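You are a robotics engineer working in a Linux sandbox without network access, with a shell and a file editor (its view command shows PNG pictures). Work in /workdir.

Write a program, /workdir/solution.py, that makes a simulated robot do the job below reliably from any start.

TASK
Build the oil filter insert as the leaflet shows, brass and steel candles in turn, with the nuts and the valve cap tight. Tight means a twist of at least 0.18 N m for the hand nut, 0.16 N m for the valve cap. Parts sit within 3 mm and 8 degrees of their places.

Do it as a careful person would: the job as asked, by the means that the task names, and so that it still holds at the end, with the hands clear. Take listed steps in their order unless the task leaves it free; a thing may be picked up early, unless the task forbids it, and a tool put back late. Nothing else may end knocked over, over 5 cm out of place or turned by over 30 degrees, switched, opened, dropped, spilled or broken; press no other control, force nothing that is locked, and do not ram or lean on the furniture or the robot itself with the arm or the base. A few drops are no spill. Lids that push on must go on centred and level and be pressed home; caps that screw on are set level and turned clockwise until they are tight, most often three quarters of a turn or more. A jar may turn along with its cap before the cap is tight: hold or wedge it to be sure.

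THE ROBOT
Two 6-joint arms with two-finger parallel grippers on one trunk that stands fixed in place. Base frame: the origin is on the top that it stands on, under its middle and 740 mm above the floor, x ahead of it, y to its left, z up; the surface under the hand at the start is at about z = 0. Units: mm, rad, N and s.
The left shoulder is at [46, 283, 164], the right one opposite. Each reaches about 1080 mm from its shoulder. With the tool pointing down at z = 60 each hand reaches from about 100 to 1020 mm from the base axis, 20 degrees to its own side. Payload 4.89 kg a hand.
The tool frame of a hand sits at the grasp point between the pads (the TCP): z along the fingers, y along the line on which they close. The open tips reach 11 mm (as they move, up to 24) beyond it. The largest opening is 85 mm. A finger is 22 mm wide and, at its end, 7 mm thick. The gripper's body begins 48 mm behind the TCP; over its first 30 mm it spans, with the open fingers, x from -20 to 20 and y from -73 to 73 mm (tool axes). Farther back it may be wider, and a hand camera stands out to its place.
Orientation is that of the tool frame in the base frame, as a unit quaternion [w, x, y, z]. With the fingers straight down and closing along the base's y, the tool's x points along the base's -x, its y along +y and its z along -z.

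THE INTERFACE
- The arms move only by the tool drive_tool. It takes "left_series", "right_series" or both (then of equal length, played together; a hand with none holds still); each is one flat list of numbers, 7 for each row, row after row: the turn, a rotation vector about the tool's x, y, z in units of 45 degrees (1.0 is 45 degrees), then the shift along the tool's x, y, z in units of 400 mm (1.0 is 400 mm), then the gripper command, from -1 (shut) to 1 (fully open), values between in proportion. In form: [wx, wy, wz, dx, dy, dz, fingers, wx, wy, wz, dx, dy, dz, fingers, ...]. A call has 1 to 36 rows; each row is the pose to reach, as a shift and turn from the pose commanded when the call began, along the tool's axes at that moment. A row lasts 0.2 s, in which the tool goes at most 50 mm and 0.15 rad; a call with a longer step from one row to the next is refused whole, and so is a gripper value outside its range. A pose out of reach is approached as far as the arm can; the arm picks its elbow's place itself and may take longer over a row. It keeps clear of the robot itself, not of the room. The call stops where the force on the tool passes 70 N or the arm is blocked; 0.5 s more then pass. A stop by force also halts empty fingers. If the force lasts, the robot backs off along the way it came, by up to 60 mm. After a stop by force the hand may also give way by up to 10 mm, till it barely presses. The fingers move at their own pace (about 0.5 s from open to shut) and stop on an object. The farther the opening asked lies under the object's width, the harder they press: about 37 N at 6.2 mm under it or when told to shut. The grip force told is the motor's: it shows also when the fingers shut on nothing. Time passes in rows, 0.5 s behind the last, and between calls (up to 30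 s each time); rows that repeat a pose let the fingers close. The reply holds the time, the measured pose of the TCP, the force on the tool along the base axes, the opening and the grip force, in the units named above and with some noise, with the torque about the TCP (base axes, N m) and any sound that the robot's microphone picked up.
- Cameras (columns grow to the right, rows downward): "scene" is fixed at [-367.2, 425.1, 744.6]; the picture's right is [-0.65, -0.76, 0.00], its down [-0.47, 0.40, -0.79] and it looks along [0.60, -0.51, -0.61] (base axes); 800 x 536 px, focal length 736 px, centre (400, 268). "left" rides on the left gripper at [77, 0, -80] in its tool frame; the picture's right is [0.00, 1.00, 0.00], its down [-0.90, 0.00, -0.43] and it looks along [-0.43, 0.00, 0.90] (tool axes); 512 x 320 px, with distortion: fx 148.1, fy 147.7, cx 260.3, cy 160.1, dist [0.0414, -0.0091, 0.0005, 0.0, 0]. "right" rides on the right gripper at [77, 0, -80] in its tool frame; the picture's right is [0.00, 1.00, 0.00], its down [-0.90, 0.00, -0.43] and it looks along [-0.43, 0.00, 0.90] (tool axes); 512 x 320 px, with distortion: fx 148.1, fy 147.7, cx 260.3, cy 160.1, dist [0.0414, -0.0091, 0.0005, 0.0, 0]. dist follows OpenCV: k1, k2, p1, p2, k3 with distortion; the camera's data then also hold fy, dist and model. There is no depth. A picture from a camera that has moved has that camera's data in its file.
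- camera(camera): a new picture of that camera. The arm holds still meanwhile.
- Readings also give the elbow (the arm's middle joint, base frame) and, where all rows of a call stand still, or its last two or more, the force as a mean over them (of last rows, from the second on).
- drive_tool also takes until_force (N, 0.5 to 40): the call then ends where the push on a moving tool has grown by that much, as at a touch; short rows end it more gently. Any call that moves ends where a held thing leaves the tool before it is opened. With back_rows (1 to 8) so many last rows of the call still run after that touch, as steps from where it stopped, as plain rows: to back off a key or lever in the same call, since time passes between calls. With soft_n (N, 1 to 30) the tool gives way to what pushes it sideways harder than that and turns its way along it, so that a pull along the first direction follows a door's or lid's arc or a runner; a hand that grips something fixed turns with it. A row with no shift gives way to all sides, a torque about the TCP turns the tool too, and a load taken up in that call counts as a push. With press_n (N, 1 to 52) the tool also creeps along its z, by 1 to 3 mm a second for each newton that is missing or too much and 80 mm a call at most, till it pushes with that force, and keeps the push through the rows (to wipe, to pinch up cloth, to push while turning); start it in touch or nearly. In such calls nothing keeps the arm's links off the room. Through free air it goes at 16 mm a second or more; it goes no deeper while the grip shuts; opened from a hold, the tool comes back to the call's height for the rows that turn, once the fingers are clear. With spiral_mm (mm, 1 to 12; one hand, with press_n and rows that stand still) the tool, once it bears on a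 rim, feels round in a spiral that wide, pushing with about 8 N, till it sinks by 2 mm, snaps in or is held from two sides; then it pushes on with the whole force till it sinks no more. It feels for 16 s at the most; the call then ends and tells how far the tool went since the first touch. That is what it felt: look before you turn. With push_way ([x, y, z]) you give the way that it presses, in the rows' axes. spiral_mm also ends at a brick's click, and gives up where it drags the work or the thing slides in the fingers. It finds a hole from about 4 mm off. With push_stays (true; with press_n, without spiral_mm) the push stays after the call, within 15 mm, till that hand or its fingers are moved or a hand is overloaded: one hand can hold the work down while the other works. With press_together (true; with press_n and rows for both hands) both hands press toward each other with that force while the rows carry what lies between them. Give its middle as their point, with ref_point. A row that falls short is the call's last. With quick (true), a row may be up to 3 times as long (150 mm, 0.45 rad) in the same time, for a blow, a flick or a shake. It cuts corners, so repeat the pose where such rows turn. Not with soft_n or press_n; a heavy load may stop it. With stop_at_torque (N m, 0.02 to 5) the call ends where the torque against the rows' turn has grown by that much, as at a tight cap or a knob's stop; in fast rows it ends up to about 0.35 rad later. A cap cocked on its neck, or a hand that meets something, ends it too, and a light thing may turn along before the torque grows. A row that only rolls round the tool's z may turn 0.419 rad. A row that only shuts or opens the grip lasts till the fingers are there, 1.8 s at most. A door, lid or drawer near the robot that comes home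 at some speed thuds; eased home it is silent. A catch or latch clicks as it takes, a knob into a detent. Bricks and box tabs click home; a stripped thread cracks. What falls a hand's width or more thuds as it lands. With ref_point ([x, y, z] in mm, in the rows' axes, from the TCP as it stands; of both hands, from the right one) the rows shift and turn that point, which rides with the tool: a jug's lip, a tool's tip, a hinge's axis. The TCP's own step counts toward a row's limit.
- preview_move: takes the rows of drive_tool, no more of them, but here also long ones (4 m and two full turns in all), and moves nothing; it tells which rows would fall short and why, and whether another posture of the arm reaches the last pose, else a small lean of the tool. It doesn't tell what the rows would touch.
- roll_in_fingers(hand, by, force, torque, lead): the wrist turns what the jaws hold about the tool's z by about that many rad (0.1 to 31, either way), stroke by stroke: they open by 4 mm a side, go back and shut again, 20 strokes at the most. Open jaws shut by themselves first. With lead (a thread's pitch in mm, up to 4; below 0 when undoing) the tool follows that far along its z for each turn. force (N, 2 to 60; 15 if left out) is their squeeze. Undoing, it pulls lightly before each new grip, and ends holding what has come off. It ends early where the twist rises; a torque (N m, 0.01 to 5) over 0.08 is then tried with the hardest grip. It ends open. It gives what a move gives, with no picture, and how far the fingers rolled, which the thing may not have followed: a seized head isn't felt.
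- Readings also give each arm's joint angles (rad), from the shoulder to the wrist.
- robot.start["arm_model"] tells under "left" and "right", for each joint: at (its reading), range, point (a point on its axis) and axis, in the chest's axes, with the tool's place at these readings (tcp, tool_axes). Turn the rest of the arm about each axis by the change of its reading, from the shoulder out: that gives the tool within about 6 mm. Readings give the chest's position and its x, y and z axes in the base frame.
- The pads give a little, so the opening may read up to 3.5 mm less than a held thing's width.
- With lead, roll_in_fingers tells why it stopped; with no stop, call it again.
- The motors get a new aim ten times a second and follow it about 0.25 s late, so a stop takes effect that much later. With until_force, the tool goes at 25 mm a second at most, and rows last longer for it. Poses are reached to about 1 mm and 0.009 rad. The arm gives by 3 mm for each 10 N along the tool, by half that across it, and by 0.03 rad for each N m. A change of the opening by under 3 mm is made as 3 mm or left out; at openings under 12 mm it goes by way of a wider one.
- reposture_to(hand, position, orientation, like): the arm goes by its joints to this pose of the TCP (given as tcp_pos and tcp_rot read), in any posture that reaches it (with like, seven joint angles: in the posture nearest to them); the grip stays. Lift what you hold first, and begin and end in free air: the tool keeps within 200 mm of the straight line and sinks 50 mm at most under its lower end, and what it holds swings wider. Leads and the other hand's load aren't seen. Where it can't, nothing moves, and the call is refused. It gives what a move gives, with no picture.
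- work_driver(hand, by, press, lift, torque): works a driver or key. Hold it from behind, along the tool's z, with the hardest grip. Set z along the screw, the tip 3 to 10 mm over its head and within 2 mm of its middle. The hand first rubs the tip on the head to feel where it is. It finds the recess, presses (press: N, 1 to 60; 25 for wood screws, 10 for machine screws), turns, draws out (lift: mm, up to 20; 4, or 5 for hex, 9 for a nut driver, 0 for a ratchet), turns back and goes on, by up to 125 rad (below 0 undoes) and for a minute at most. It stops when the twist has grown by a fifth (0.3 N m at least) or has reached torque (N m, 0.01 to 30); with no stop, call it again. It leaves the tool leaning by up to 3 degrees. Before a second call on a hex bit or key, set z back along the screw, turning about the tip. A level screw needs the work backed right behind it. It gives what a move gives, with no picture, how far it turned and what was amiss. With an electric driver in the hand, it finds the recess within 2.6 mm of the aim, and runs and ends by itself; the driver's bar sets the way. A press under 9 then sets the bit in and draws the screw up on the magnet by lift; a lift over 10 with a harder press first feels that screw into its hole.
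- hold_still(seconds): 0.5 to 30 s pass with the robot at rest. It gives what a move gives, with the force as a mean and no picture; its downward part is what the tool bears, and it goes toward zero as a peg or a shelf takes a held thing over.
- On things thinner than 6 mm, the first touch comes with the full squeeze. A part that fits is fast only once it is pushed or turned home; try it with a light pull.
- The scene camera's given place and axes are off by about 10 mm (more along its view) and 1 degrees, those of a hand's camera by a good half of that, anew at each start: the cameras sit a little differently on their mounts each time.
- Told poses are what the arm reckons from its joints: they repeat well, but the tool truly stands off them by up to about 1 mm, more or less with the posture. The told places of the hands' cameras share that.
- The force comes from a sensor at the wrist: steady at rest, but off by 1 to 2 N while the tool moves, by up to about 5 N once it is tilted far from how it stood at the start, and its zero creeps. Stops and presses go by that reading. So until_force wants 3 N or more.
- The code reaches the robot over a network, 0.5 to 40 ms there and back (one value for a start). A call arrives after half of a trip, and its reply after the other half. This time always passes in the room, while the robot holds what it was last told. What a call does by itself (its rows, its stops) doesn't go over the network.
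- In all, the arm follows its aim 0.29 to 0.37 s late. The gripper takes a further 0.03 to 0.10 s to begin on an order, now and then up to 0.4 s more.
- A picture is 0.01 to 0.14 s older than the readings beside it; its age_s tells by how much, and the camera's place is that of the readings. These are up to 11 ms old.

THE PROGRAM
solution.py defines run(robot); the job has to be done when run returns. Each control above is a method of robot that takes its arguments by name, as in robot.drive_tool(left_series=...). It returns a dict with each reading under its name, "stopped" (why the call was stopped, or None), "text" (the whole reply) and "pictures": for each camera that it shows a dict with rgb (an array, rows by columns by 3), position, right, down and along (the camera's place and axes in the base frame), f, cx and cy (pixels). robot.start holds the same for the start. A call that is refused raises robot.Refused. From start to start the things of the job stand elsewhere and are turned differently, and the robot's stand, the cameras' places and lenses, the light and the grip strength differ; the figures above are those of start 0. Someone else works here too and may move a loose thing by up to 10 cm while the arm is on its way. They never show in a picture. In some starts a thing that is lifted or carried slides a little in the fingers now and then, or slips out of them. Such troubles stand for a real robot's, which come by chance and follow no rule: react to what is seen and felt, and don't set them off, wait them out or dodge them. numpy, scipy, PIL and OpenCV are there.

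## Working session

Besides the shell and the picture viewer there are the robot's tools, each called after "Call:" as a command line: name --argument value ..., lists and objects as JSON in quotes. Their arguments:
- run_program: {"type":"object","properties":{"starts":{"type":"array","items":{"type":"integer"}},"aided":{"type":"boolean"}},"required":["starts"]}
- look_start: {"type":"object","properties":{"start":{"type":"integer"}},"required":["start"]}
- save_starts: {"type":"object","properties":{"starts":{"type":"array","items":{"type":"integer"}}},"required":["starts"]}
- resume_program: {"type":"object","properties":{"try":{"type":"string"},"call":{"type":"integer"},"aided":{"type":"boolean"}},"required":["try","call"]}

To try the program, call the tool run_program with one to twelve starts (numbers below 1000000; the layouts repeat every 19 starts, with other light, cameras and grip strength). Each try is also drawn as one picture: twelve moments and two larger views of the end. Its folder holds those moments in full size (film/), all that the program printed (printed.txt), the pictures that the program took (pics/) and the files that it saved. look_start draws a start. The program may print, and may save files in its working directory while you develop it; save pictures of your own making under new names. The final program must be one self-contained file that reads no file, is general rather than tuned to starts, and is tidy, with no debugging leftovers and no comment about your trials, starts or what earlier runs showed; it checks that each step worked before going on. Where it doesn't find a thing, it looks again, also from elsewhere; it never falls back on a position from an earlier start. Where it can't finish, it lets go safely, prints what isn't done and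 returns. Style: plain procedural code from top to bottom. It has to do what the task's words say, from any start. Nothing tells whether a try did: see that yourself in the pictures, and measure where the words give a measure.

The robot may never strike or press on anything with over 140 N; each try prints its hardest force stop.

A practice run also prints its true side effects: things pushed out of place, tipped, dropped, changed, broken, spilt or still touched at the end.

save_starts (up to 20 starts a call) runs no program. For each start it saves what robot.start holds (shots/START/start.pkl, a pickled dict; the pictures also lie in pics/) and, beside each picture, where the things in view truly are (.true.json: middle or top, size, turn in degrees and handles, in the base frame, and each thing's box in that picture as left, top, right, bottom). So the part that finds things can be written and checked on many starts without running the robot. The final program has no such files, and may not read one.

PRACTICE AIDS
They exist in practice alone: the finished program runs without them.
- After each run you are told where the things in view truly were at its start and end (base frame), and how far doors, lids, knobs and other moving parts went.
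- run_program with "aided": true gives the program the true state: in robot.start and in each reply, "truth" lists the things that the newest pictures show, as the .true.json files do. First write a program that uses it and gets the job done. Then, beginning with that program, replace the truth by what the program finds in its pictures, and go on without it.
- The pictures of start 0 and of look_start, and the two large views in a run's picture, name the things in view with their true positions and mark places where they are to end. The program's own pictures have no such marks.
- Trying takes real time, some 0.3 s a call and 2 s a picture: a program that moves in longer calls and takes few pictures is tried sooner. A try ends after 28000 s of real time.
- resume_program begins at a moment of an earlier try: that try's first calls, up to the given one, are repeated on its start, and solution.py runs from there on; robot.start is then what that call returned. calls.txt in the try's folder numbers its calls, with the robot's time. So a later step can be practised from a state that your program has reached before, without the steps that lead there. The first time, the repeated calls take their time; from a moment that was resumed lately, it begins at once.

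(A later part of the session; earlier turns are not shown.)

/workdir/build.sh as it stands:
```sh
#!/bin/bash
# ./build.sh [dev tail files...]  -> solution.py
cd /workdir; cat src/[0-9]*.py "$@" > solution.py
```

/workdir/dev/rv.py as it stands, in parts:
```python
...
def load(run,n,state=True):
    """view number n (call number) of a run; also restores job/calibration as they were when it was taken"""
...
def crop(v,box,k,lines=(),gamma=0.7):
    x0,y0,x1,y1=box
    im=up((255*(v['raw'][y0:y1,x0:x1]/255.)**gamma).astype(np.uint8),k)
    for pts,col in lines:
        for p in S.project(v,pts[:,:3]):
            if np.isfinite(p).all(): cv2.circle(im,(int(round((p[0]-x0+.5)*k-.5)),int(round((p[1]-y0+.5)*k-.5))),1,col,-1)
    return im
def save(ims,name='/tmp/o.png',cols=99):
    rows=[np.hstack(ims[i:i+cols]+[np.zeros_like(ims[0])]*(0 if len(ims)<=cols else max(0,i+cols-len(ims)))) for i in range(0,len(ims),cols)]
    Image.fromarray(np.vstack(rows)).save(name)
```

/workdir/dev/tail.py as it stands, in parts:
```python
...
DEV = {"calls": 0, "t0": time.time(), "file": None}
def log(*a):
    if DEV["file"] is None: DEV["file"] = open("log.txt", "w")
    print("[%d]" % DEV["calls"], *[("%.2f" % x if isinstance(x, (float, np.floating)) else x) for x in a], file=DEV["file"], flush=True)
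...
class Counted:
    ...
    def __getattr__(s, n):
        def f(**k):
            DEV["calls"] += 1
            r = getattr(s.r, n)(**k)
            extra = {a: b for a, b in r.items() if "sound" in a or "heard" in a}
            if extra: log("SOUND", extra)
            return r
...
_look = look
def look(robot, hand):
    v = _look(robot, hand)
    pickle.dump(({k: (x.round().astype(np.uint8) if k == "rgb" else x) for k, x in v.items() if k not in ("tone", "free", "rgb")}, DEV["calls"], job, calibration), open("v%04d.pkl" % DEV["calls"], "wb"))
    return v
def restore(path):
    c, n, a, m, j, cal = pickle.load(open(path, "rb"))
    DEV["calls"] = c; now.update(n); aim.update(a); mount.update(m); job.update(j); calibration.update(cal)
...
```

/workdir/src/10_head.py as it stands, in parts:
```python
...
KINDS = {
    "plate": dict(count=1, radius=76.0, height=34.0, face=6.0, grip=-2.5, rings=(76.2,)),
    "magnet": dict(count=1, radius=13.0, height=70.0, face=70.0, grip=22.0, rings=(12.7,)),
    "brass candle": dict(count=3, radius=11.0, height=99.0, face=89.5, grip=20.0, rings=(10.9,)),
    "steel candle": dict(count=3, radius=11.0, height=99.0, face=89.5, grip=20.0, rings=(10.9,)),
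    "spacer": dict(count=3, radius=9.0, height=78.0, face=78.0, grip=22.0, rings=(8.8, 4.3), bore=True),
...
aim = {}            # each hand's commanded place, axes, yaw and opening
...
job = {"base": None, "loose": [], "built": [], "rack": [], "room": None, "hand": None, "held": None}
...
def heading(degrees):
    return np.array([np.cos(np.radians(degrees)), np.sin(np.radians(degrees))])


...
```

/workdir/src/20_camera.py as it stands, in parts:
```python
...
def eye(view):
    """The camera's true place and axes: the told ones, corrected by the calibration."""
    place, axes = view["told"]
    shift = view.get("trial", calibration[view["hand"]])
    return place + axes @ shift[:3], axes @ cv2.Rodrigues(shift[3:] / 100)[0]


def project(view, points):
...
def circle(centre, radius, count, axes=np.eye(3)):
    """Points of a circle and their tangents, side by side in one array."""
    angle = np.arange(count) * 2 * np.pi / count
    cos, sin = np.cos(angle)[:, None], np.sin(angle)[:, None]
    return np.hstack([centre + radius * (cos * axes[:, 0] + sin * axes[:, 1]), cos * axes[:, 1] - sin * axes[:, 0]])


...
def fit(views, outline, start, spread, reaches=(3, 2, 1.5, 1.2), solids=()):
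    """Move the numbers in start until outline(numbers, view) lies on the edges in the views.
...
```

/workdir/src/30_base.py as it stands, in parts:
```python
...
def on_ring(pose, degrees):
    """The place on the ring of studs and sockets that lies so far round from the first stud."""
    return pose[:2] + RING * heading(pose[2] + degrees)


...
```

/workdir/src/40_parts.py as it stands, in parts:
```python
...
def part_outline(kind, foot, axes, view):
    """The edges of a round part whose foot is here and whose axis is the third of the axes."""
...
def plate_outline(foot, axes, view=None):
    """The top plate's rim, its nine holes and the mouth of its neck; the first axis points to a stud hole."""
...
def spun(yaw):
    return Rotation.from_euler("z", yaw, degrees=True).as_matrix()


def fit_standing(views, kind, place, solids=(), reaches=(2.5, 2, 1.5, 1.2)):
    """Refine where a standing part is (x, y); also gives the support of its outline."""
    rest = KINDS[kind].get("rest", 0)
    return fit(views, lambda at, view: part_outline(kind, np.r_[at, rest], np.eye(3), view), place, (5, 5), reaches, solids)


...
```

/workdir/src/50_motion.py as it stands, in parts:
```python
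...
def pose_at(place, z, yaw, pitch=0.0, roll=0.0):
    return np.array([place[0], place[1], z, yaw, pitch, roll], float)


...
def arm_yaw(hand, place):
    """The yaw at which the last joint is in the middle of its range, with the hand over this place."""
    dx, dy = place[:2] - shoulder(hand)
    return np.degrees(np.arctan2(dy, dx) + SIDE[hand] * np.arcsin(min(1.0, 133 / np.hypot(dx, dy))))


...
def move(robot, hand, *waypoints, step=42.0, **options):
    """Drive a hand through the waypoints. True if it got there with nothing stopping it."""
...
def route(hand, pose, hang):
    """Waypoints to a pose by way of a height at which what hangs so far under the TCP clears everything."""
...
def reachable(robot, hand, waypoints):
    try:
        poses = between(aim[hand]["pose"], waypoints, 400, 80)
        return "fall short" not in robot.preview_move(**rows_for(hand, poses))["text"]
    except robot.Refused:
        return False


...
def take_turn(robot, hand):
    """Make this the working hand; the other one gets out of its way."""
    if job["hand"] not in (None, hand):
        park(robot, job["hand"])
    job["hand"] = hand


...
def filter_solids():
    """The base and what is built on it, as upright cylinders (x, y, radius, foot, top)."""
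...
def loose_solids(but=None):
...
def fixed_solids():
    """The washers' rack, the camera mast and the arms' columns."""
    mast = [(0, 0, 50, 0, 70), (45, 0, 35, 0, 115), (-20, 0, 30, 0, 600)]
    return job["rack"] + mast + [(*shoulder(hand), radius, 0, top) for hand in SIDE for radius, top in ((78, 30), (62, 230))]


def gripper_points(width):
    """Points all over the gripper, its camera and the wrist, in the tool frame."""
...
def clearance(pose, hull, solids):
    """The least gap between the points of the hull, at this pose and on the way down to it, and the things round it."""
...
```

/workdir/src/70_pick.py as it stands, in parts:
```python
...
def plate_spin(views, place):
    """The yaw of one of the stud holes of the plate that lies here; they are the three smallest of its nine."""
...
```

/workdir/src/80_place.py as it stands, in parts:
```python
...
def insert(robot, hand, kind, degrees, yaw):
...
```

```bash
cd /workdir && cut -c1-330 runs/010_start0/log.txt | awk 'NR<=20 || NR%2==0'; python3 -c "
import pickle
s=pickle.load(open('shots/0/start.pkl','rb'))
import pprint; pprint.pprint(s['arm_model']['right'],width=200)"
```

```text
[290] [-0.365, -0.469, 0.0, 2.248, 1.778, 1.573, -0.363] -50.03
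[291] 257 200 -200 5 right hand would fall short: row 3, 4, 5 (row 3: joint 6 at its end (1 is at the shoulder); short by 1.0 mm and 0.087 rad; no clear posture reaches the last pose from here; it does with the tool turned by [-0.244, 0.087, 0.0] rad about the base axes)
[292] 257 200 -160 4 right hand would fall short: row 3, 4 (row 3: the arm would meet the robot's body; short by 10.0 mm and 0.0 rad; no clear posture reaches the last pose from here; it does with the tool turned by [0.244, 0.087, 0.0] rad about the base axes)
[293] 257 200 -120 4 right hand would fall short: row 3, 4 (row 3: the arm would meet the robot's body; short by 10.0 mm and 0.0 rad; no clear posture reaches the last pose from here; it does with the tool turned by [0.14, 0.227, 0.0] rad about the base axes)
[294] 257 200 -80 3 right hand would fall short: row 2, 3 (row 2: the arm would meet the robot's body; short by 10.0 mm and 0.0 rad; no clear posture reaches the last pose from here; it does with the tool turned by [-0.052, 0.262, 0.0] rad about the base axes)
[295] 257 200 -40 3 right hand would fall short: row 2, 3 (row 2: the arm would meet the robot's body; short by 10.0 mm and 0.0 rad; no clear posture reaches the last pose from here; it does with the tool turned by [-0.192, 0.175, 0.0] rad about the base axes)
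[296] 257 200 0 3 right hand would fall short: row 2, 3 (row 2: the arm would meet the robot's body; short by 10.0 mm and 0.0 rad; no clear posture reaches the last pose from here; it does with the tool turned by [-0.262, 0.0, 0.0] rad about the base axes)
[297] 257 200 40 3 right hand would fall short: row 2, 3 (row 2: the arm would meet the robot's body; short by 10.0 mm and 0.0 rad; no clear posture reaches the last pose from here; it does with the tool turned by [-0.262, 0.017, 0.0] rad about the base axes)
[298] 257 200 80 3 right hand would fall short: row 2, 3 (row 2: the arm would meet the robot's body; short by 10.0 mm and 0.0 rad; no clear posture reaches the last pose from here; it does with the tool turned by [-0.262, 0.052, 0.0] rad about the base axes)
[299] 257 200 120 4 right hand would fall short: row 3, 4 (row 3: the arm would meet the robot's body; short by 10.0 mm and 0.0 rad; no clear posture reaches the last pose from here; it does with the tool turned by [-0.244, 0.07, 0.0] rad about the base axes)
[300] 257 32 -200 5 right hand would fall short: row 3, 4, 5 (row 3: joint 6 at its end (1 is at the shoulder); short by 1.0 mm and 0.087 rad; no clear posture reaches the last pose from here; it does with the tool turned by [-0.244, -0.105, 0.0] rad about the base axes)
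[301] 257 32 -160 4 right hand would fall short: row 3, 4 (row 3: the arm would meet the robot's body; short by 10.0 mm and 0.0 rad; no clear posture reaches the last pose from here; it does with the tool turned by [0.244, 0.087, 0.0] rad about the base axes)
[302] 257 32 -120 4 right hand would fall short: row 3, 4 (row 3: the arm would meet the robot's body; short by 10.0 mm and 0.0 rad; no clear posture reaches the last pose from here; it does with the tool turned by [0.14, 0.227, 0.0] rad about the base axes)
[303] 257 32 -80 3 right hand would fall short: row 2, 3 (row 2: the arm would meet the robot's body; short by 10.0 mm and 0.0 rad; no clear posture reaches the last pose from here; it does with the tool turned by [-0.052, 0.262, 0.0] rad about the base axes)
[304] 257 32 -40 3 right hand would fall short: row 2, 3 (row 2: the arm would meet the robot's body; short by 10.0 mm and 0.0 rad; no clear posture reaches the last pose from here; it does with the tool turned by [-0.017, 0.262, 0.0] rad about the base axes)
[305] 257 32 0 3 right hand would fall short: row 2, 3 (row 2: the arm would meet the robot's body; short by 10.0 mm and 0.0 rad; no clear posture reaches the last pose from here; it does with the tool turned by [-0.262, 0.0, 0.0] rad about the base axes)
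[306] 257 32 40 3 right hand would fall short: row 2, 3 (row 2: the arm would meet the robot's body; short by 10.0 mm and 0.0 rad; no clear posture reaches the last pose from here; it does with the tool turned by [-0.262, 0.017, 0.0] rad about the base axes)
[307] 257 32 80 3 right hand would fall short: row 2, 3 (row 2: the arm would meet the robot's body; short by 10.0 mm and 0.0 rad; no clear posture reaches the last pose from here; it does with the tool turned by [-0.262, 0.052, 0.0] rad about the base axes)
[308] 257 32 120 4 right hand would fall short: row 3, 4 (row 3: the arm would meet the robot's body; short by 10.0 mm and 0.0 rad; no clear posture reaches the last pose from here; it does with the tool turned by [-0.122, 0.227, 0.0] rad about the base axes)
[309] 275 200 -200 5 right hand would fall short: row 3, 4, 5 (row 3: joint 6 at its end (1 is at the shoulder); short by 1.0 mm and 0.087 rad; another posture of the arm reaches the last pose)
[311] 275 200 -120 4 every row is in reach
[313] 275 200 -40 3 every row is in reach
[315] 275 200 40 3 every row is in reach
[317] 275 200 120 4 every row is in reach
[319] 275 32 -160 4 right hand would fall short: row 4 (row 4: the arm would meet the robot's body; short by 29.0 mm and 0.0 rad; no clear posture reaches the last pose from here; it does with the tool turned by [0.244, 0.087, 0.0] rad about the base axes)
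[321] 275 32 -80 3 right hand would fall short: row 3 (row 3: the arm would meet the robot's body; short by 29.0 mm and 0.0 rad; no clear posture reaches the last pose from here; it does with the tool turned by [-0.052, 0.262, 0.0] rad about the base axes)
[323] 275 32 0 3 right hand would fall short: row 3 (row 3: the arm would meet the robot's body; short by 29.0 mm and 0.0 rad; no clear posture reaches the last pose from here; it does with the tool turned by [-0.262, 0.0, 0.0] rad about the base axes)
[325] 275 32 80 3 right hand would fall short: row 3 (row 3: the arm would meet the robot's body; short by 29.0 mm and 0.0 rad; no clear posture reaches the last pose from here; it does with the tool turned by [-0.209, -0.157, 0.0] rad about the base axes)
[327] 295 200 -200 5 right hand would fall short: row 3, 4, 5 (row 3: joint 6 at its end (1 is at the shoulder); short by 1.0 mm and 0.087 rad; another posture of the arm reaches the last pose)
[329] 295 200 -120 4 every row is in reach
[331] 295 200 -40 3 every row is in reach
[333] 295 200 40 3 every row is in reach
[335] 295 200 120 4 every row is in reach
[337] 295 32 -160 4 right hand would fall short: row 4 (row 4: the arm would meet the robot's body; short by 10.0 mm and 0.0 rad; no clear posture reaches the last pose from here; it does with the tool turned by [0.244, 0.087, 0.0] rad about the base axes)
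[339] 295 32 -80 3 right hand would fall short: row 3 (row 3: the arm would meet the robot's body; short by 10.0 mm and 0.0 rad; no clear posture reaches the last pose from here; it does with the tool turned by [-0.052, 0.262, 0.0] rad about the base axes)
[341] 295 32 0 3 right hand would fall short: row 3 (row 3: the arm would meet the robot's body; short by 10.0 mm and 0.0 rad; no clear posture reaches the last pose from here; it does with the tool turned by [-0.192, 0.192, 0.0] rad about the base axes)
[343] 295 32 80 3 right hand would fall short: row 3 (row 3: the arm would meet the robot's body; short by 10.0 mm and 0.0 rad; no clear posture reaches the last pose from here; it does with the tool turned by [-0.052, -0.262, 0.0] rad about the base axes)
{'at': [0.17349, 0.00646, 0.0, 1.63712, 1.6448, 1.57045, 0.17628],
 'axis': [[0.0, 0.0, 1.0], [-0.1726, 0.985, 0.0], [0.0, 0.0, 0.0], [-0.1726, 0.985, 0.0], [0.1726, -0.985, 0.0], [-0.985, -0.1726, -0.0012], [0.0011, 0.0005, -1.0]],
 'point': [[60.0, -420.0, 0.0], [36.2, -284.1, 0.0], [36.2, -284.1, 0.0], [61.5, -412.6, 425.0], [446.6, -345.1, 396.5], [424.7, -220.0, 396.5], [523.3, -202.7, 296.6]],
 'range': [[-2.96706, 2.96706], [-1.65806, 1.95477], [0.0, 0.0], [0.03491, 2.86234], [-1.15192, 4.76475], [-2.96706, 2.96706], [-3.05433, 3.05433]],
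 'slides': [False, False, False, False, False, False, False],
 'tcp': [523.5, -202.7, 154.5],
 'tool_axes': [[-1.0, 0.0028, -0.0011], [0.0028, 1.0, 0.0005], [0.0011, 0.0005, -1.0]]}
```

```bash
cd /workdir && python3 - <<'E'
import re
t=open('dev/tail.py').read()
t=t.replace('''def look(robot, hand):
    v = _look(robot, hand)
    pickle.dump(({k: (x.round().astype(np.uint8) if k == "rgb" else x) for k, x in v.items() if k not in ("tone", "free", "rgb")}, DEV["calls"], job, calibration), open("v%04d.pkl" % DEV["calls"], "wb"))
    return v''','''def look(robot, hand):
    v = _look(robot, hand)
    pickle.dump(({**{k: x for k, x in v.items() if k not in ("tone", "free", "rgb")}, "raw": DEV["raw"]}, DEV["calls"], {**job, "room": None}, calibration), open("v%04d.pkl" % DEV["calls"], "wb"))
    return v''')
t=t.replace('''            extra = {''','''            if n == "camera": DEV["raw"] = r["pictures"][k["camera"]]["rgb"]
            extra = {''')
open('dev/tail.py','w').write(t)
E
cat > dev/x.py <<'E'
def run(robot):
    robot = Counted(robot)
    restore("/workdir/runs/009_start0/cp0.pkl")
    hand = "right"
    take_turn(robot, hand)
    aim[hand]["width"] = 60
    picks = {"magnet": (449, -292), "brass candle": (234, 4), "steel candle": (308, -290), "spacer": (300, 65), "washer": (452, -158), "nut": (369, 154), "poppet": (188, 14), "spring": (75, 114), "cap": (173, -98), "plate": (257, -448)}
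    for kind, at in picks.items():
        part = min(job["loose"], key=lambda p: np.linalg.norm(p["place"] - at))
        hand = "left" if kind in ("spring", "nut") else "right"
        take_turn(robot, hand); aim[hand]["width"] = 60
        place = part["place"] + ((70, 0) if kind == "plate" else (0, 0))
        solids = filter_solids() + loose_solids() + fixed_solids()
        hull = gripper_points(60)
        mid = arm_yaw(hand, place)
        for turn in (-135, -45, 45, 135):
            z = KINDS[kind].get("rest", 0) + KINDS[kind]["height"] + 34
            while clearance(pose_at(place, z, mid + turn), hull, solids) < 6 and z < 200: z += 5
            way = route(hand, pose_at(place, z, mid + turn), 25)
            if reachable(robot, hand, way) and move(robot, hand, *way):
                look(robot, hand); log("shot", kind, z, round(mid + turn))
    hand = "right"; take_turn(robot, hand)
    for deg in (40, 160, 280):
        place = on_ring(job["base"], deg)
        for yaw in (job["base"][2] + deg, job["base"][2] + deg + 180):
            mid = arm_yaw(hand, place); yaw = mid + (yaw - mid + 180) % 360 - 180
            z = 60
            while clearance(pose_at(place, z, yaw), hull, filter_solids() + loose_solids() + fixed_solids()) < 5 and z < 200: z += 5
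            way = route(hand, pose_at(place, z, yaw), 25)
            if reachable(robot, hand, way) and move(robot, hand, *way):
                look(robot, hand); log("shot", "socket%d" % deg, z, round(yaw))
E
./build.sh dev/tail.py dev/x.py
```

```text
(no output)
```

Call:
resume_program --try "009_start0" --call 77

```text
start 0: the program ran to its end; ended at 274 s after 123 calls; force stops 0; side effects: none; picture: runs/011_start0/film.png
truly, at the start (base frame, mm): filter base middle [309.0, -119.0, 63.0], turned -96.0 degrees; magnet core middle [448.0, -292.0, 35.0], turned 142.0 degrees; brass filter candle middle [232.0, 3.0, 50.0], turned -91.0 degrees; steel filter candle middle [307.0, -290.0, 50.0], turned -99.0 degrees; brass filter candle middle [312.0, 20.0, 50.0], turned -65.0 degrees; steel filter candle middle [244.0, -238.0, 50.0], turned -105.0 degrees; brass filter candle middle [401.0, -8.0, 50.0], turned -94.0 degrees; steel filter candle middle [378.0, -308.0, 50.0], turned -68.0 degrees; spacer tube middle [508.0, -26.0, 39.0], turned -118.0 degrees; thick washer middle [455.0, -104.0, 16.0], turned -93.0 degrees; spacer tube middle [300.0, 65.0, 39.0], turned -61.0 degrees; thick washer middle [452.0, -159.0, 16.0], turned -93.0 degrees; spacer tube middle [325.0, 232.0, 39.0], turned -96.0 degrees; thick washer middle [449.0, -213.0, 16.0], turned -93.0 degrees; filter top plate middle [256.0, -448.0, 17.0], turned 154.0 degrees; valve poppet middle [186.0, 13.0, 8.0], turned -67.0 degrees
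truly, at the end (base frame, mm): filter base middle [309.0, -119.0, 63.0], turned -96.0 degrees; magnet core middle [448.0, -292.0, 35.0], turned 142.0 degrees; brass filter candle middle [232.0, 3.0, 50.0], turned -91.0 degrees; steel filter candle middle [307.0, -290.0, 50.0], turned -99.0 degrees; brass filter candle middle [312.0, 20.0, 50.0], turned -65.0 degrees; steel filter candle middle [244.0, -238.0, 50.0], turned -105.0 degrees; brass filter candle middle [401.0, -8.0, 50.0], turned -94.0 degrees; steel filter candle middle [378.0, -308.0, 50.0], turned -68.0 degrees; spacer tube middle [508.0, -26.0, 39.0], turned -118.0 degrees; thick washer middle [455.0, -104.0, 16.0], turned -93.0 degrees; spacer tube middle [300.0, 65.0, 39.0], turned -61.0 degrees; thick washer middle [452.0, -159.0, 16.0], turned -93.0 degrees; spacer tube middle [325.0, 232.0, 39.0], turned -96.0 degrees; thick washer middle [449.0, -213.0, 16.0], turned -93.0 degrees; filter top plate middle [256.0, -448.0, 17.0], turned 154.0 degrees; valve poppet middle [186.0, 13.0, 8.0], turned -67.0 degrees
```

```bash
cd /workdir && grep -c shot runs/011_start0/log.txt; cat > dev/shots11.py <<'E'
from rv import *
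shots={}
for l in open('/workdir/runs/011_start0/log.txt'):
    m=re.match(r'\[(\d+)\] shot (.*) ([\d.]+) (-?\d+)',l)
    if m: shots.setdefault(m[2],[]).append(load('011',int(m[1])))
picks = {"magnet": (449, -292), "brass candle": (234, 4), "steel candle": (308, -290), "spacer": (300, 65), "washer": (452, -158), "nut": (369, 154), "poppet": (188, 14), "spring": (75, 114), "cap": (173, -98), "plate": (257, -448)}
place={k:min(S.job["loose"], key=lambda p: np.linalg.norm(p["place"] - at))['place'] for k,at in picks.items()}
def around(v,p,hw,hh,k,L=()):
    c=S.project(v,np.array([p]))[0].round().astype(int); c=np.clip(c,(hw,hh),(512-hw,320-hh))
    return crop(v,(c[0]-hw,c[1]-hh,c[0]+hw,c[1]+hh),k,L)
E
cat > /tmp/a.py <<'E'
import sys; sys.path.insert(0,'/workdir/dev')
from shots11 import *
print({k:[round(v['tool'][0][2]) for v in V] for k,V in shots.items()})
ims=[]
for k in ('washer','nut','poppet','spring','cap'):
    sh=S.KINDS[k]
    for v in shots[k][:2]: ims.append(around(v,np.r_[place[k],sh.get('rest',0)+sh['face']/2],24,28,7))
for d in (40,160):
    ims.append(around(shots['socket%d'%d][0],np.r_[S.on_ring(S.job['base'],d),22],24,28,7))
save(ims,cols=4)
E
python3 /tmp/a.py
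```

```text
35
{'magnet': [105, 104, 104, 104], 'brass candle': [133, 133, 133], 'steel candle': [133, 133], 'spacer': [127, 112, 127], 'washer': [53, 52], 'nut': [47, 47, 48, 48], 'poppet': [125, 55, 125, 51], 'spring': [53, 54, 59], 'cap': [58, 58, 58, 58], 'plate': [69, 68], 'socket40': [149], 'socket160': [150], 'socket280': [150, 151]}
```

View /tmp/o.png

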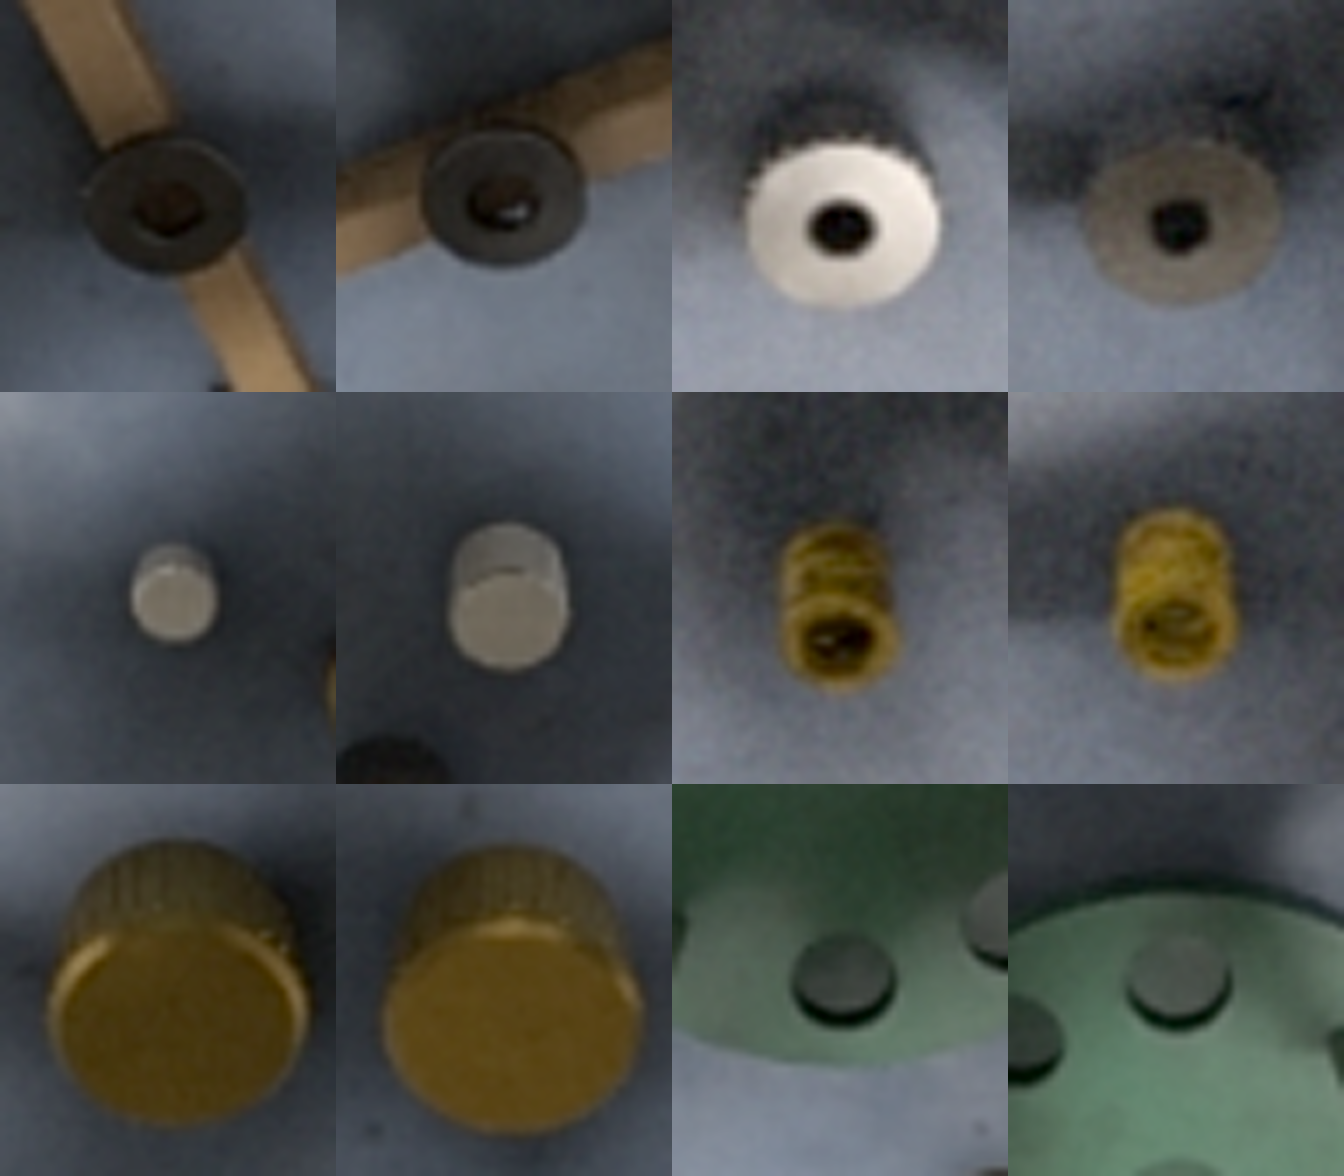

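```bash
cd /workdir && cat > /tmp/a.py <<'E'
import sys; sys.path.insert(0,'/workdir/dev')
from shots11 import *
for k,V in shots.items():
    if k not in S.KINDS: continue
    sh=S.KINDS[k]
    part=min(S.job["loose"], key=lambda p: np.linalg.norm(p["place"] - picks[k]))
    solids=S.filter_solids()+S.loose_solids(part)
    P=[S.fit_standing([v],k,place[k],solids) for v in V]
    # free the height and radii
    def outline(n,view):
        old=dict(sh); sh['face']=n[2]; sh['rings']=tuple(n[3:])
        l=[S.circle(np.r_[n[:2],n[2]+sh.get('rest',0)],r,36) for r in n[3:]]
        sh.update(old); l=np.vstack(l); return l,np.ones(len(l))
    n,sup=S.fit(V,outline,np.r_[place[k],sh['face'],sh['rings']],[5,5,5]+[2]*len(sh['rings']),(2.5,2,1.5,1.2,1.2),solids)
    print(k,n,round(sup,2))
    for v,(p,s) in zip(V,P):
        d=v['tool'][1][:2,:2].T@(p-n[:2]); print('    tool xy err',d,round(s,2),round(v['tool'][0][2]))
E
python3 /tmp/a.py
cat > /tmp/b.py <<'E'
import sys; sys.path.insert(0,'/workdir/dev')
from shots11 import *
ims=[]
for k in ('brass candle','steel candle'):
    for v in shots[k][:2]:
        l,w=S.part_outline(k,np.r_[place[k],0],np.eye(3),v)
        ims.append(around(v,np.r_[place[k],62],18,40,10,[(l[w>0],(255,0,0))]))
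save(ims)
E
python3 /tmp/b.py
```

```text
magnet [ 448.69 -291.92   68.88   12.85] 0.76
    tool xy err [0.88 0.63] 0.75 105
    tool xy err [0.79 0.16] 0.44 104
    tool xy err [0.55 0.17] 0.59 104
    tool xy err [0.72 0.04] 0.78 104
brass candle [233.38   3.3   87.19  11.89] 0.67
    tool xy err [-0.41  0.34] 0.66 133
    tool xy err [-0.1  -0.12] 0.72 133
    tool xy err [0.05 0.06] 0.79 133
steel candle [ 308.06 -289.32   87.3    11.87] 0.64
    tool xy err [-0.06  0.  ] 0.68 133
    tool xy err [-0.01  0.17] 0.73 133
spacer [301.07  66.    77.78   8.83   4.62] 0.78
    tool xy err [0.12 0.1 ] 0.77 127
    tool xy err [-0.32  0.03] 0.76 112
    tool xy err [0.1  0.33] 0.9 127
washer [ 452.7  -158.05    3.15   11.1     4.85] 0.71
    tool xy err [0.31 0.12] 0.55 53
    tool xy err [0.89 0.11] 0.64 52
nut [368.8  154.43  13.79  12.97   3.97] 0.89
    tool xy err [ 0.02 -0.17] 0.81 47
    tool xy err [0.11 0.06] 0.57 47
    tool xy err [ 0.15 -0.1 ] 0.74 48
    tool xy err [ 0.12 -0.01] 0.63 48
poppet [187.6   14.01  16.01   8.04] 0.91
    tool xy err [0.24 0.28] 0.8 125
    tool xy err [-0.19  0.09] 0.69 55
    tool xy err [-0.05  0.11] 0.87 125
    tool xy err [-0.1   0.12] 0.77 51
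spring [ 73.66 113.48  20.59   7.65   5.  ] 0.74
    tool xy err [-0.56 -0.11] 0.79 53
    tool xy err [-0.31  0.22] 0.7 54
    tool xy err [-0.24 -0.03] 0.82 59
cap [172.55 -97.89  24.43  15.57] 0.8
    tool xy err [0.96 1.39] 0.58 58
    tool xy err [ 0.22 -0.39] 0.55 58
    tool xy err [0.24 0.75] 0.58 58
    tool xy err [-0.39  0.48] 0.72 58
plate [ 256.73 -447.73    6.21   76.23] 0.93
    tool xy err [-0.29  0.24] 1.0 69
    tool xy err [0.06 0.18] 1.0 68
```

View /tmp/o.png

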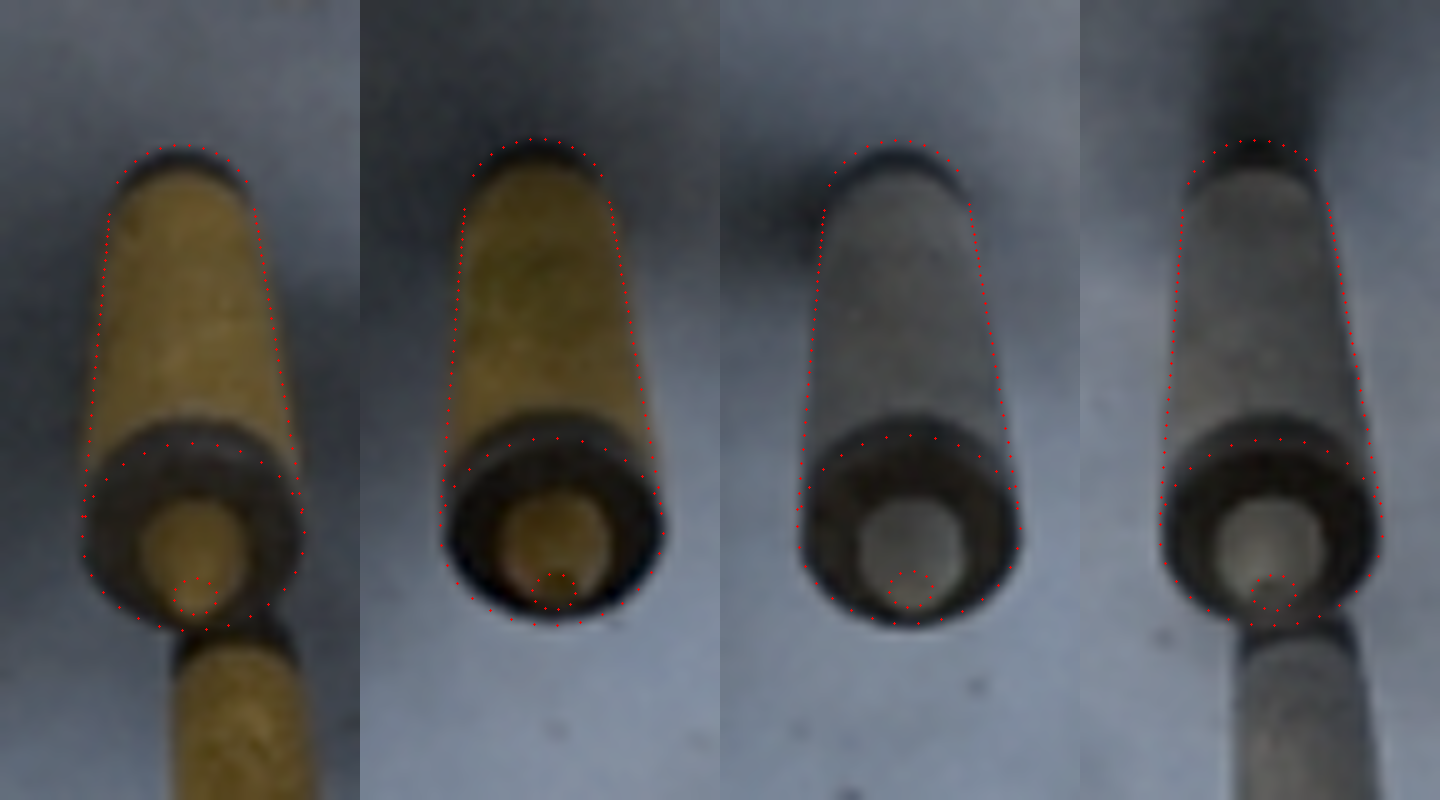

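```bash
cd /workdir && cat > /tmp/b.py <<'E'
import sys; sys.path.insert(0,'/workdir/dev')
from shots11 import *
ims=[]
place['magnet']=np.array([448.69,-291.92]); place['spacer']=np.array([301.07,66.]); 
for k,i in (('magnet',0),('magnet',1),('magnet',3),('spacer',1)):
    v=shots[k][i]
    l,w=S.part_outline(k,np.r_[place[k],0],np.eye(3),v)
    ims.append(around(v,np.r_[place[k],47],20,36,8,[(l[w>0],(255,0,0))]))
a=np.hstack(ims)
V=shots['plate']; p=np.array([256.73,-447.73]); spin=S.plate_spin(V,p); print(spin)
n,s=S.fit(V,lambda n,v:S.plate_outline(np.r_[n[:2],0],S.spun(n[2])),np.r_[p,spin],(3,3,3)); print(n,s)
def outline(m,v):
    L=[S.circle(np.r_[m[:2]+m[6]*S.heading(m[2]+d),m[3]],m[5] if d%120 else m[4],20) for d in range(0,360,40)]+[S.circle(np.r_[m[:2],m[3]],76,90)]
    L=np.vstack(L); return L,np.ones(len(L))
print(S.fit(V,outline,np.r_[n,6,4.5,6,56],(3,3,3,2,2,2,2),(2,1.5,1.2,1.2)))
l=S.plate_outline(np.r_[n[:2],0],S.spun(n[2]))[0]
b=np.hstack([around(v,np.r_[p,6],80,62,4,[(l,(255,0,0))]) for v in V])
Image.fromarray(np.vstack([a,b])).save('/tmp/o.png')
E
python3 /tmp/b.py
```

```text
3.0
[ 256.76 -447.71    3.43] 0.8985485751526067
(array([ 256.81, -447.69,    3.43,    6.44,    4.64,    6.24,   55.97]), np.float64(0.9912044560108069))
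```

View /tmp/o.png

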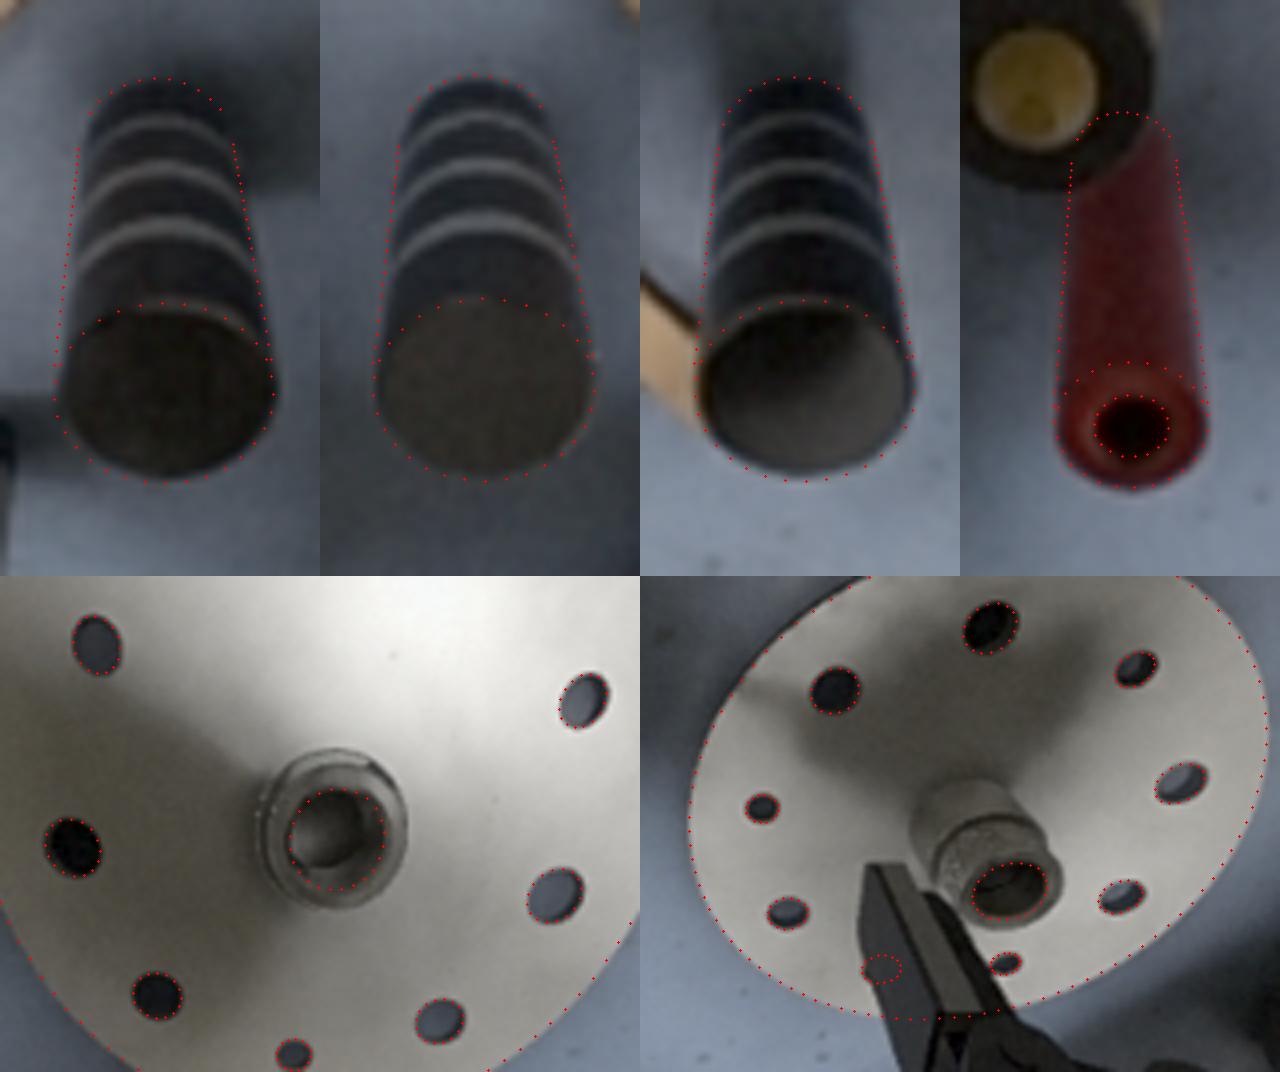

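```bash
cd /workdir && cat > /tmp/a.py <<'E'
import sys; sys.path.insert(0,'/workdir/dev')
from shots11 import *
ED={"magnet":[(0,13,1),(69,12.8,-1),(70,12.5,1)],
"brass candle":[(0,10.6,1),(11,11,1),(84,11,1),(90,10.5,-1),(90,5,1)],
"steel candle":[(0,10.6,1),(11,11,1),(84,11,1),(90,10.5,-1),(90,5,1)],
"spacer":[(0,9,1),(78,8.9,-1),(78,8.5,1),(78,4.6,0)],
"washer":[(1,11,1),(4,11,-1),(4,4.7,0)],
"nut":[(0,13,1),(14,13,0),(14,4,0)],
"poppet":[(0,8,1),(16,8,0)],
"spring":[(0,8,1),(20,7.8,-1),(20,5,0)],
"cap":[(0,16,1),(24,15.8,-1)]}
def outl(k,ed,foot,axes,view,R):
    sh=S.KINDS[k]; axis=axes[:,2]
    toward = axes.T @ (S.eye(view)[0] - foot); away=np.hypot(*toward[:2]); bearing=np.arctan2(toward[1],toward[0])
    L=[];W=[]
    for z,r,side in ed:
        n=32; L.append(S.circle(foot+z*axis,r,n,axes)); W.append(1.0*(side*np.cos(np.arange(n)*2*np.pi/n-bearing)>=0.3*abs(side)))
    flank=np.arccos(R/max(away,R)); hs=np.arange(12 if 'candle' in k else 3,sh['face']-(7 if 'candle' in k else 2),3.0)[:,None]
    for angle in (bearing-flank,bearing+flank):
        rim=foot+R*axes[:,:2]@(np.cos(angle),np.sin(angle)); L.append(np.hstack([rim+hs*axis,np.tile(axis,(len(hs),1))])); W.append(np.full(len(hs),.7))
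    return np.vstack(L),np.concatenate(W)
for k,ed in ED.items():
    V=shots[k]; sh=S.KINDS[k]
    part=min(S.job["loose"], key=lambda p: np.linalg.norm(p["place"] - picks[k]))
    solids=S.filter_solids()+S.loose_solids(part)
    m=len(ed)
    def o(n,v): return outl(k,[(n[3+i],n[3+m+i],e[2]) for i,e in enumerate(ed)],np.r_[n[:2],sh.get('rest',0)],np.eye(3),v,n[2])
    st=np.r_[place[k],sh['radius'],[e[0] for e in ed],[e[1] for e in ed]]
    n,s=S.fit(V,o,st,[5,5,1]+[3]*m+[.1 if e[2] else 1 for e in ed],(2.5,2,1.5,1.2,1.2),solids)
    print(k,n[:3],[(round(n[3+i],1),round(n[3+m+i],1),e[2]) for i,e in enumerate(ed)].__repr__().replace('np.float64',''),round(s,2))
    for v in V:
        p,s=S.fit([v],lambda a,v:o(np.r_[a,n[2:]],v),place[k]+(.8,-.7),(5,5),(2.5,2,1.5,1.2),solids)
        print('     ',v['tool'][1][:2,:2].T@(p-n[:2]),round(s,2))
E
python3 /tmp/a.py
```

```text
magnet [ 448.98 -291.98   12.59] [((1.8), (13.0), 1), ((69.0), (12.8), -1), ((68.4), (12.5), 1)] 0.75
      [0.09 0.38] 0.82
      [0.25 0.08] 0.65
      [-0.09  0.29] 0.72
      [-0.04  0.15] 0.89
brass candle [233.49   3.43  11.14] [((0.8), (10.6), 1), ((13.2), (11.0), 1), ((84.8), (11.0), 1), ((90.1), (10.5), -1), ((90.7), (5.0), 1)] 0.82
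      [-0.15  0.38] 0.86
      [0.11 0.04] 0.89
      [-0.07  0.1 ] 0.79
steel candle [ 308.06 -289.4    11.18] [((1.3), (10.6), 1), ((13.7), (11.0), 1), ((85.1), (11.0), 1), ((90.3), (10.5), -1), ((90.7), (5.0), 1)] 0.84
      [-0.11  0.1 ] 0.86
      [0.11 0.09] 0.82
spacer [301.09  65.86   8.59] [((1.0), (9.0), 1), ((77.9), (8.9), -1), ((84.7), (8.5), 1), ((77.6), (4.6), 0)] 0.76
      [0.13 0.19] 0.8
      [-0.41 -0.08] 0.67
      [0.07 0.13] 0.87
washer [ 452.68 -157.98   11.  ] [((2.6), (11.0), 1), ((3.3), (11.0), -1), ((3.2), (4.8), 0)] 0.71
      [-0.2   0.21] 0.66
      [0.12 0.1 ] 0.81
nut [368.77 154.47  12.45] [((-0.5), (13.0), 1), ((13.7), (13.0), 0), ((13.9), (4.0), 0)] 0.76
      [-0.12 -0.21] 0.81
      [0.16 0.03] 0.68
      [-0.04 -0.2 ] 0.78
      [ 0.13 -0.05] 0.77
poppet [187.66  13.99   8.  ] [((3.2), (8.0), 1), ((16.0), (8.0), 0)] 0.89
      [0.2  0.26] 0.98
      [-0.01  0.06] 0.8
      [0.02 0.16] 0.88
      [-0.04  0.13] 0.91
spring [ 73.57 113.45   7.7 ] [((1.7), (8.0), 1), ((19.8), (7.8), -1), ((20.9), (5.0), 0)] 0.85
      [-0.12 -0.01] 0.8
      [0.16 0.17] 0.86
      [-0.01 -0.14] 0.91
cap [172.57 -97.71  16.89] [((-1.9), (16.0), 1), ((24.0), (15.8), -1)] 0.66
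      [0.24 0.39] 0.75
      [-0.03 -0.07] 0.76
      [0.03 0.21] 0.72
      [-0.17  0.5 ] 0.56
```

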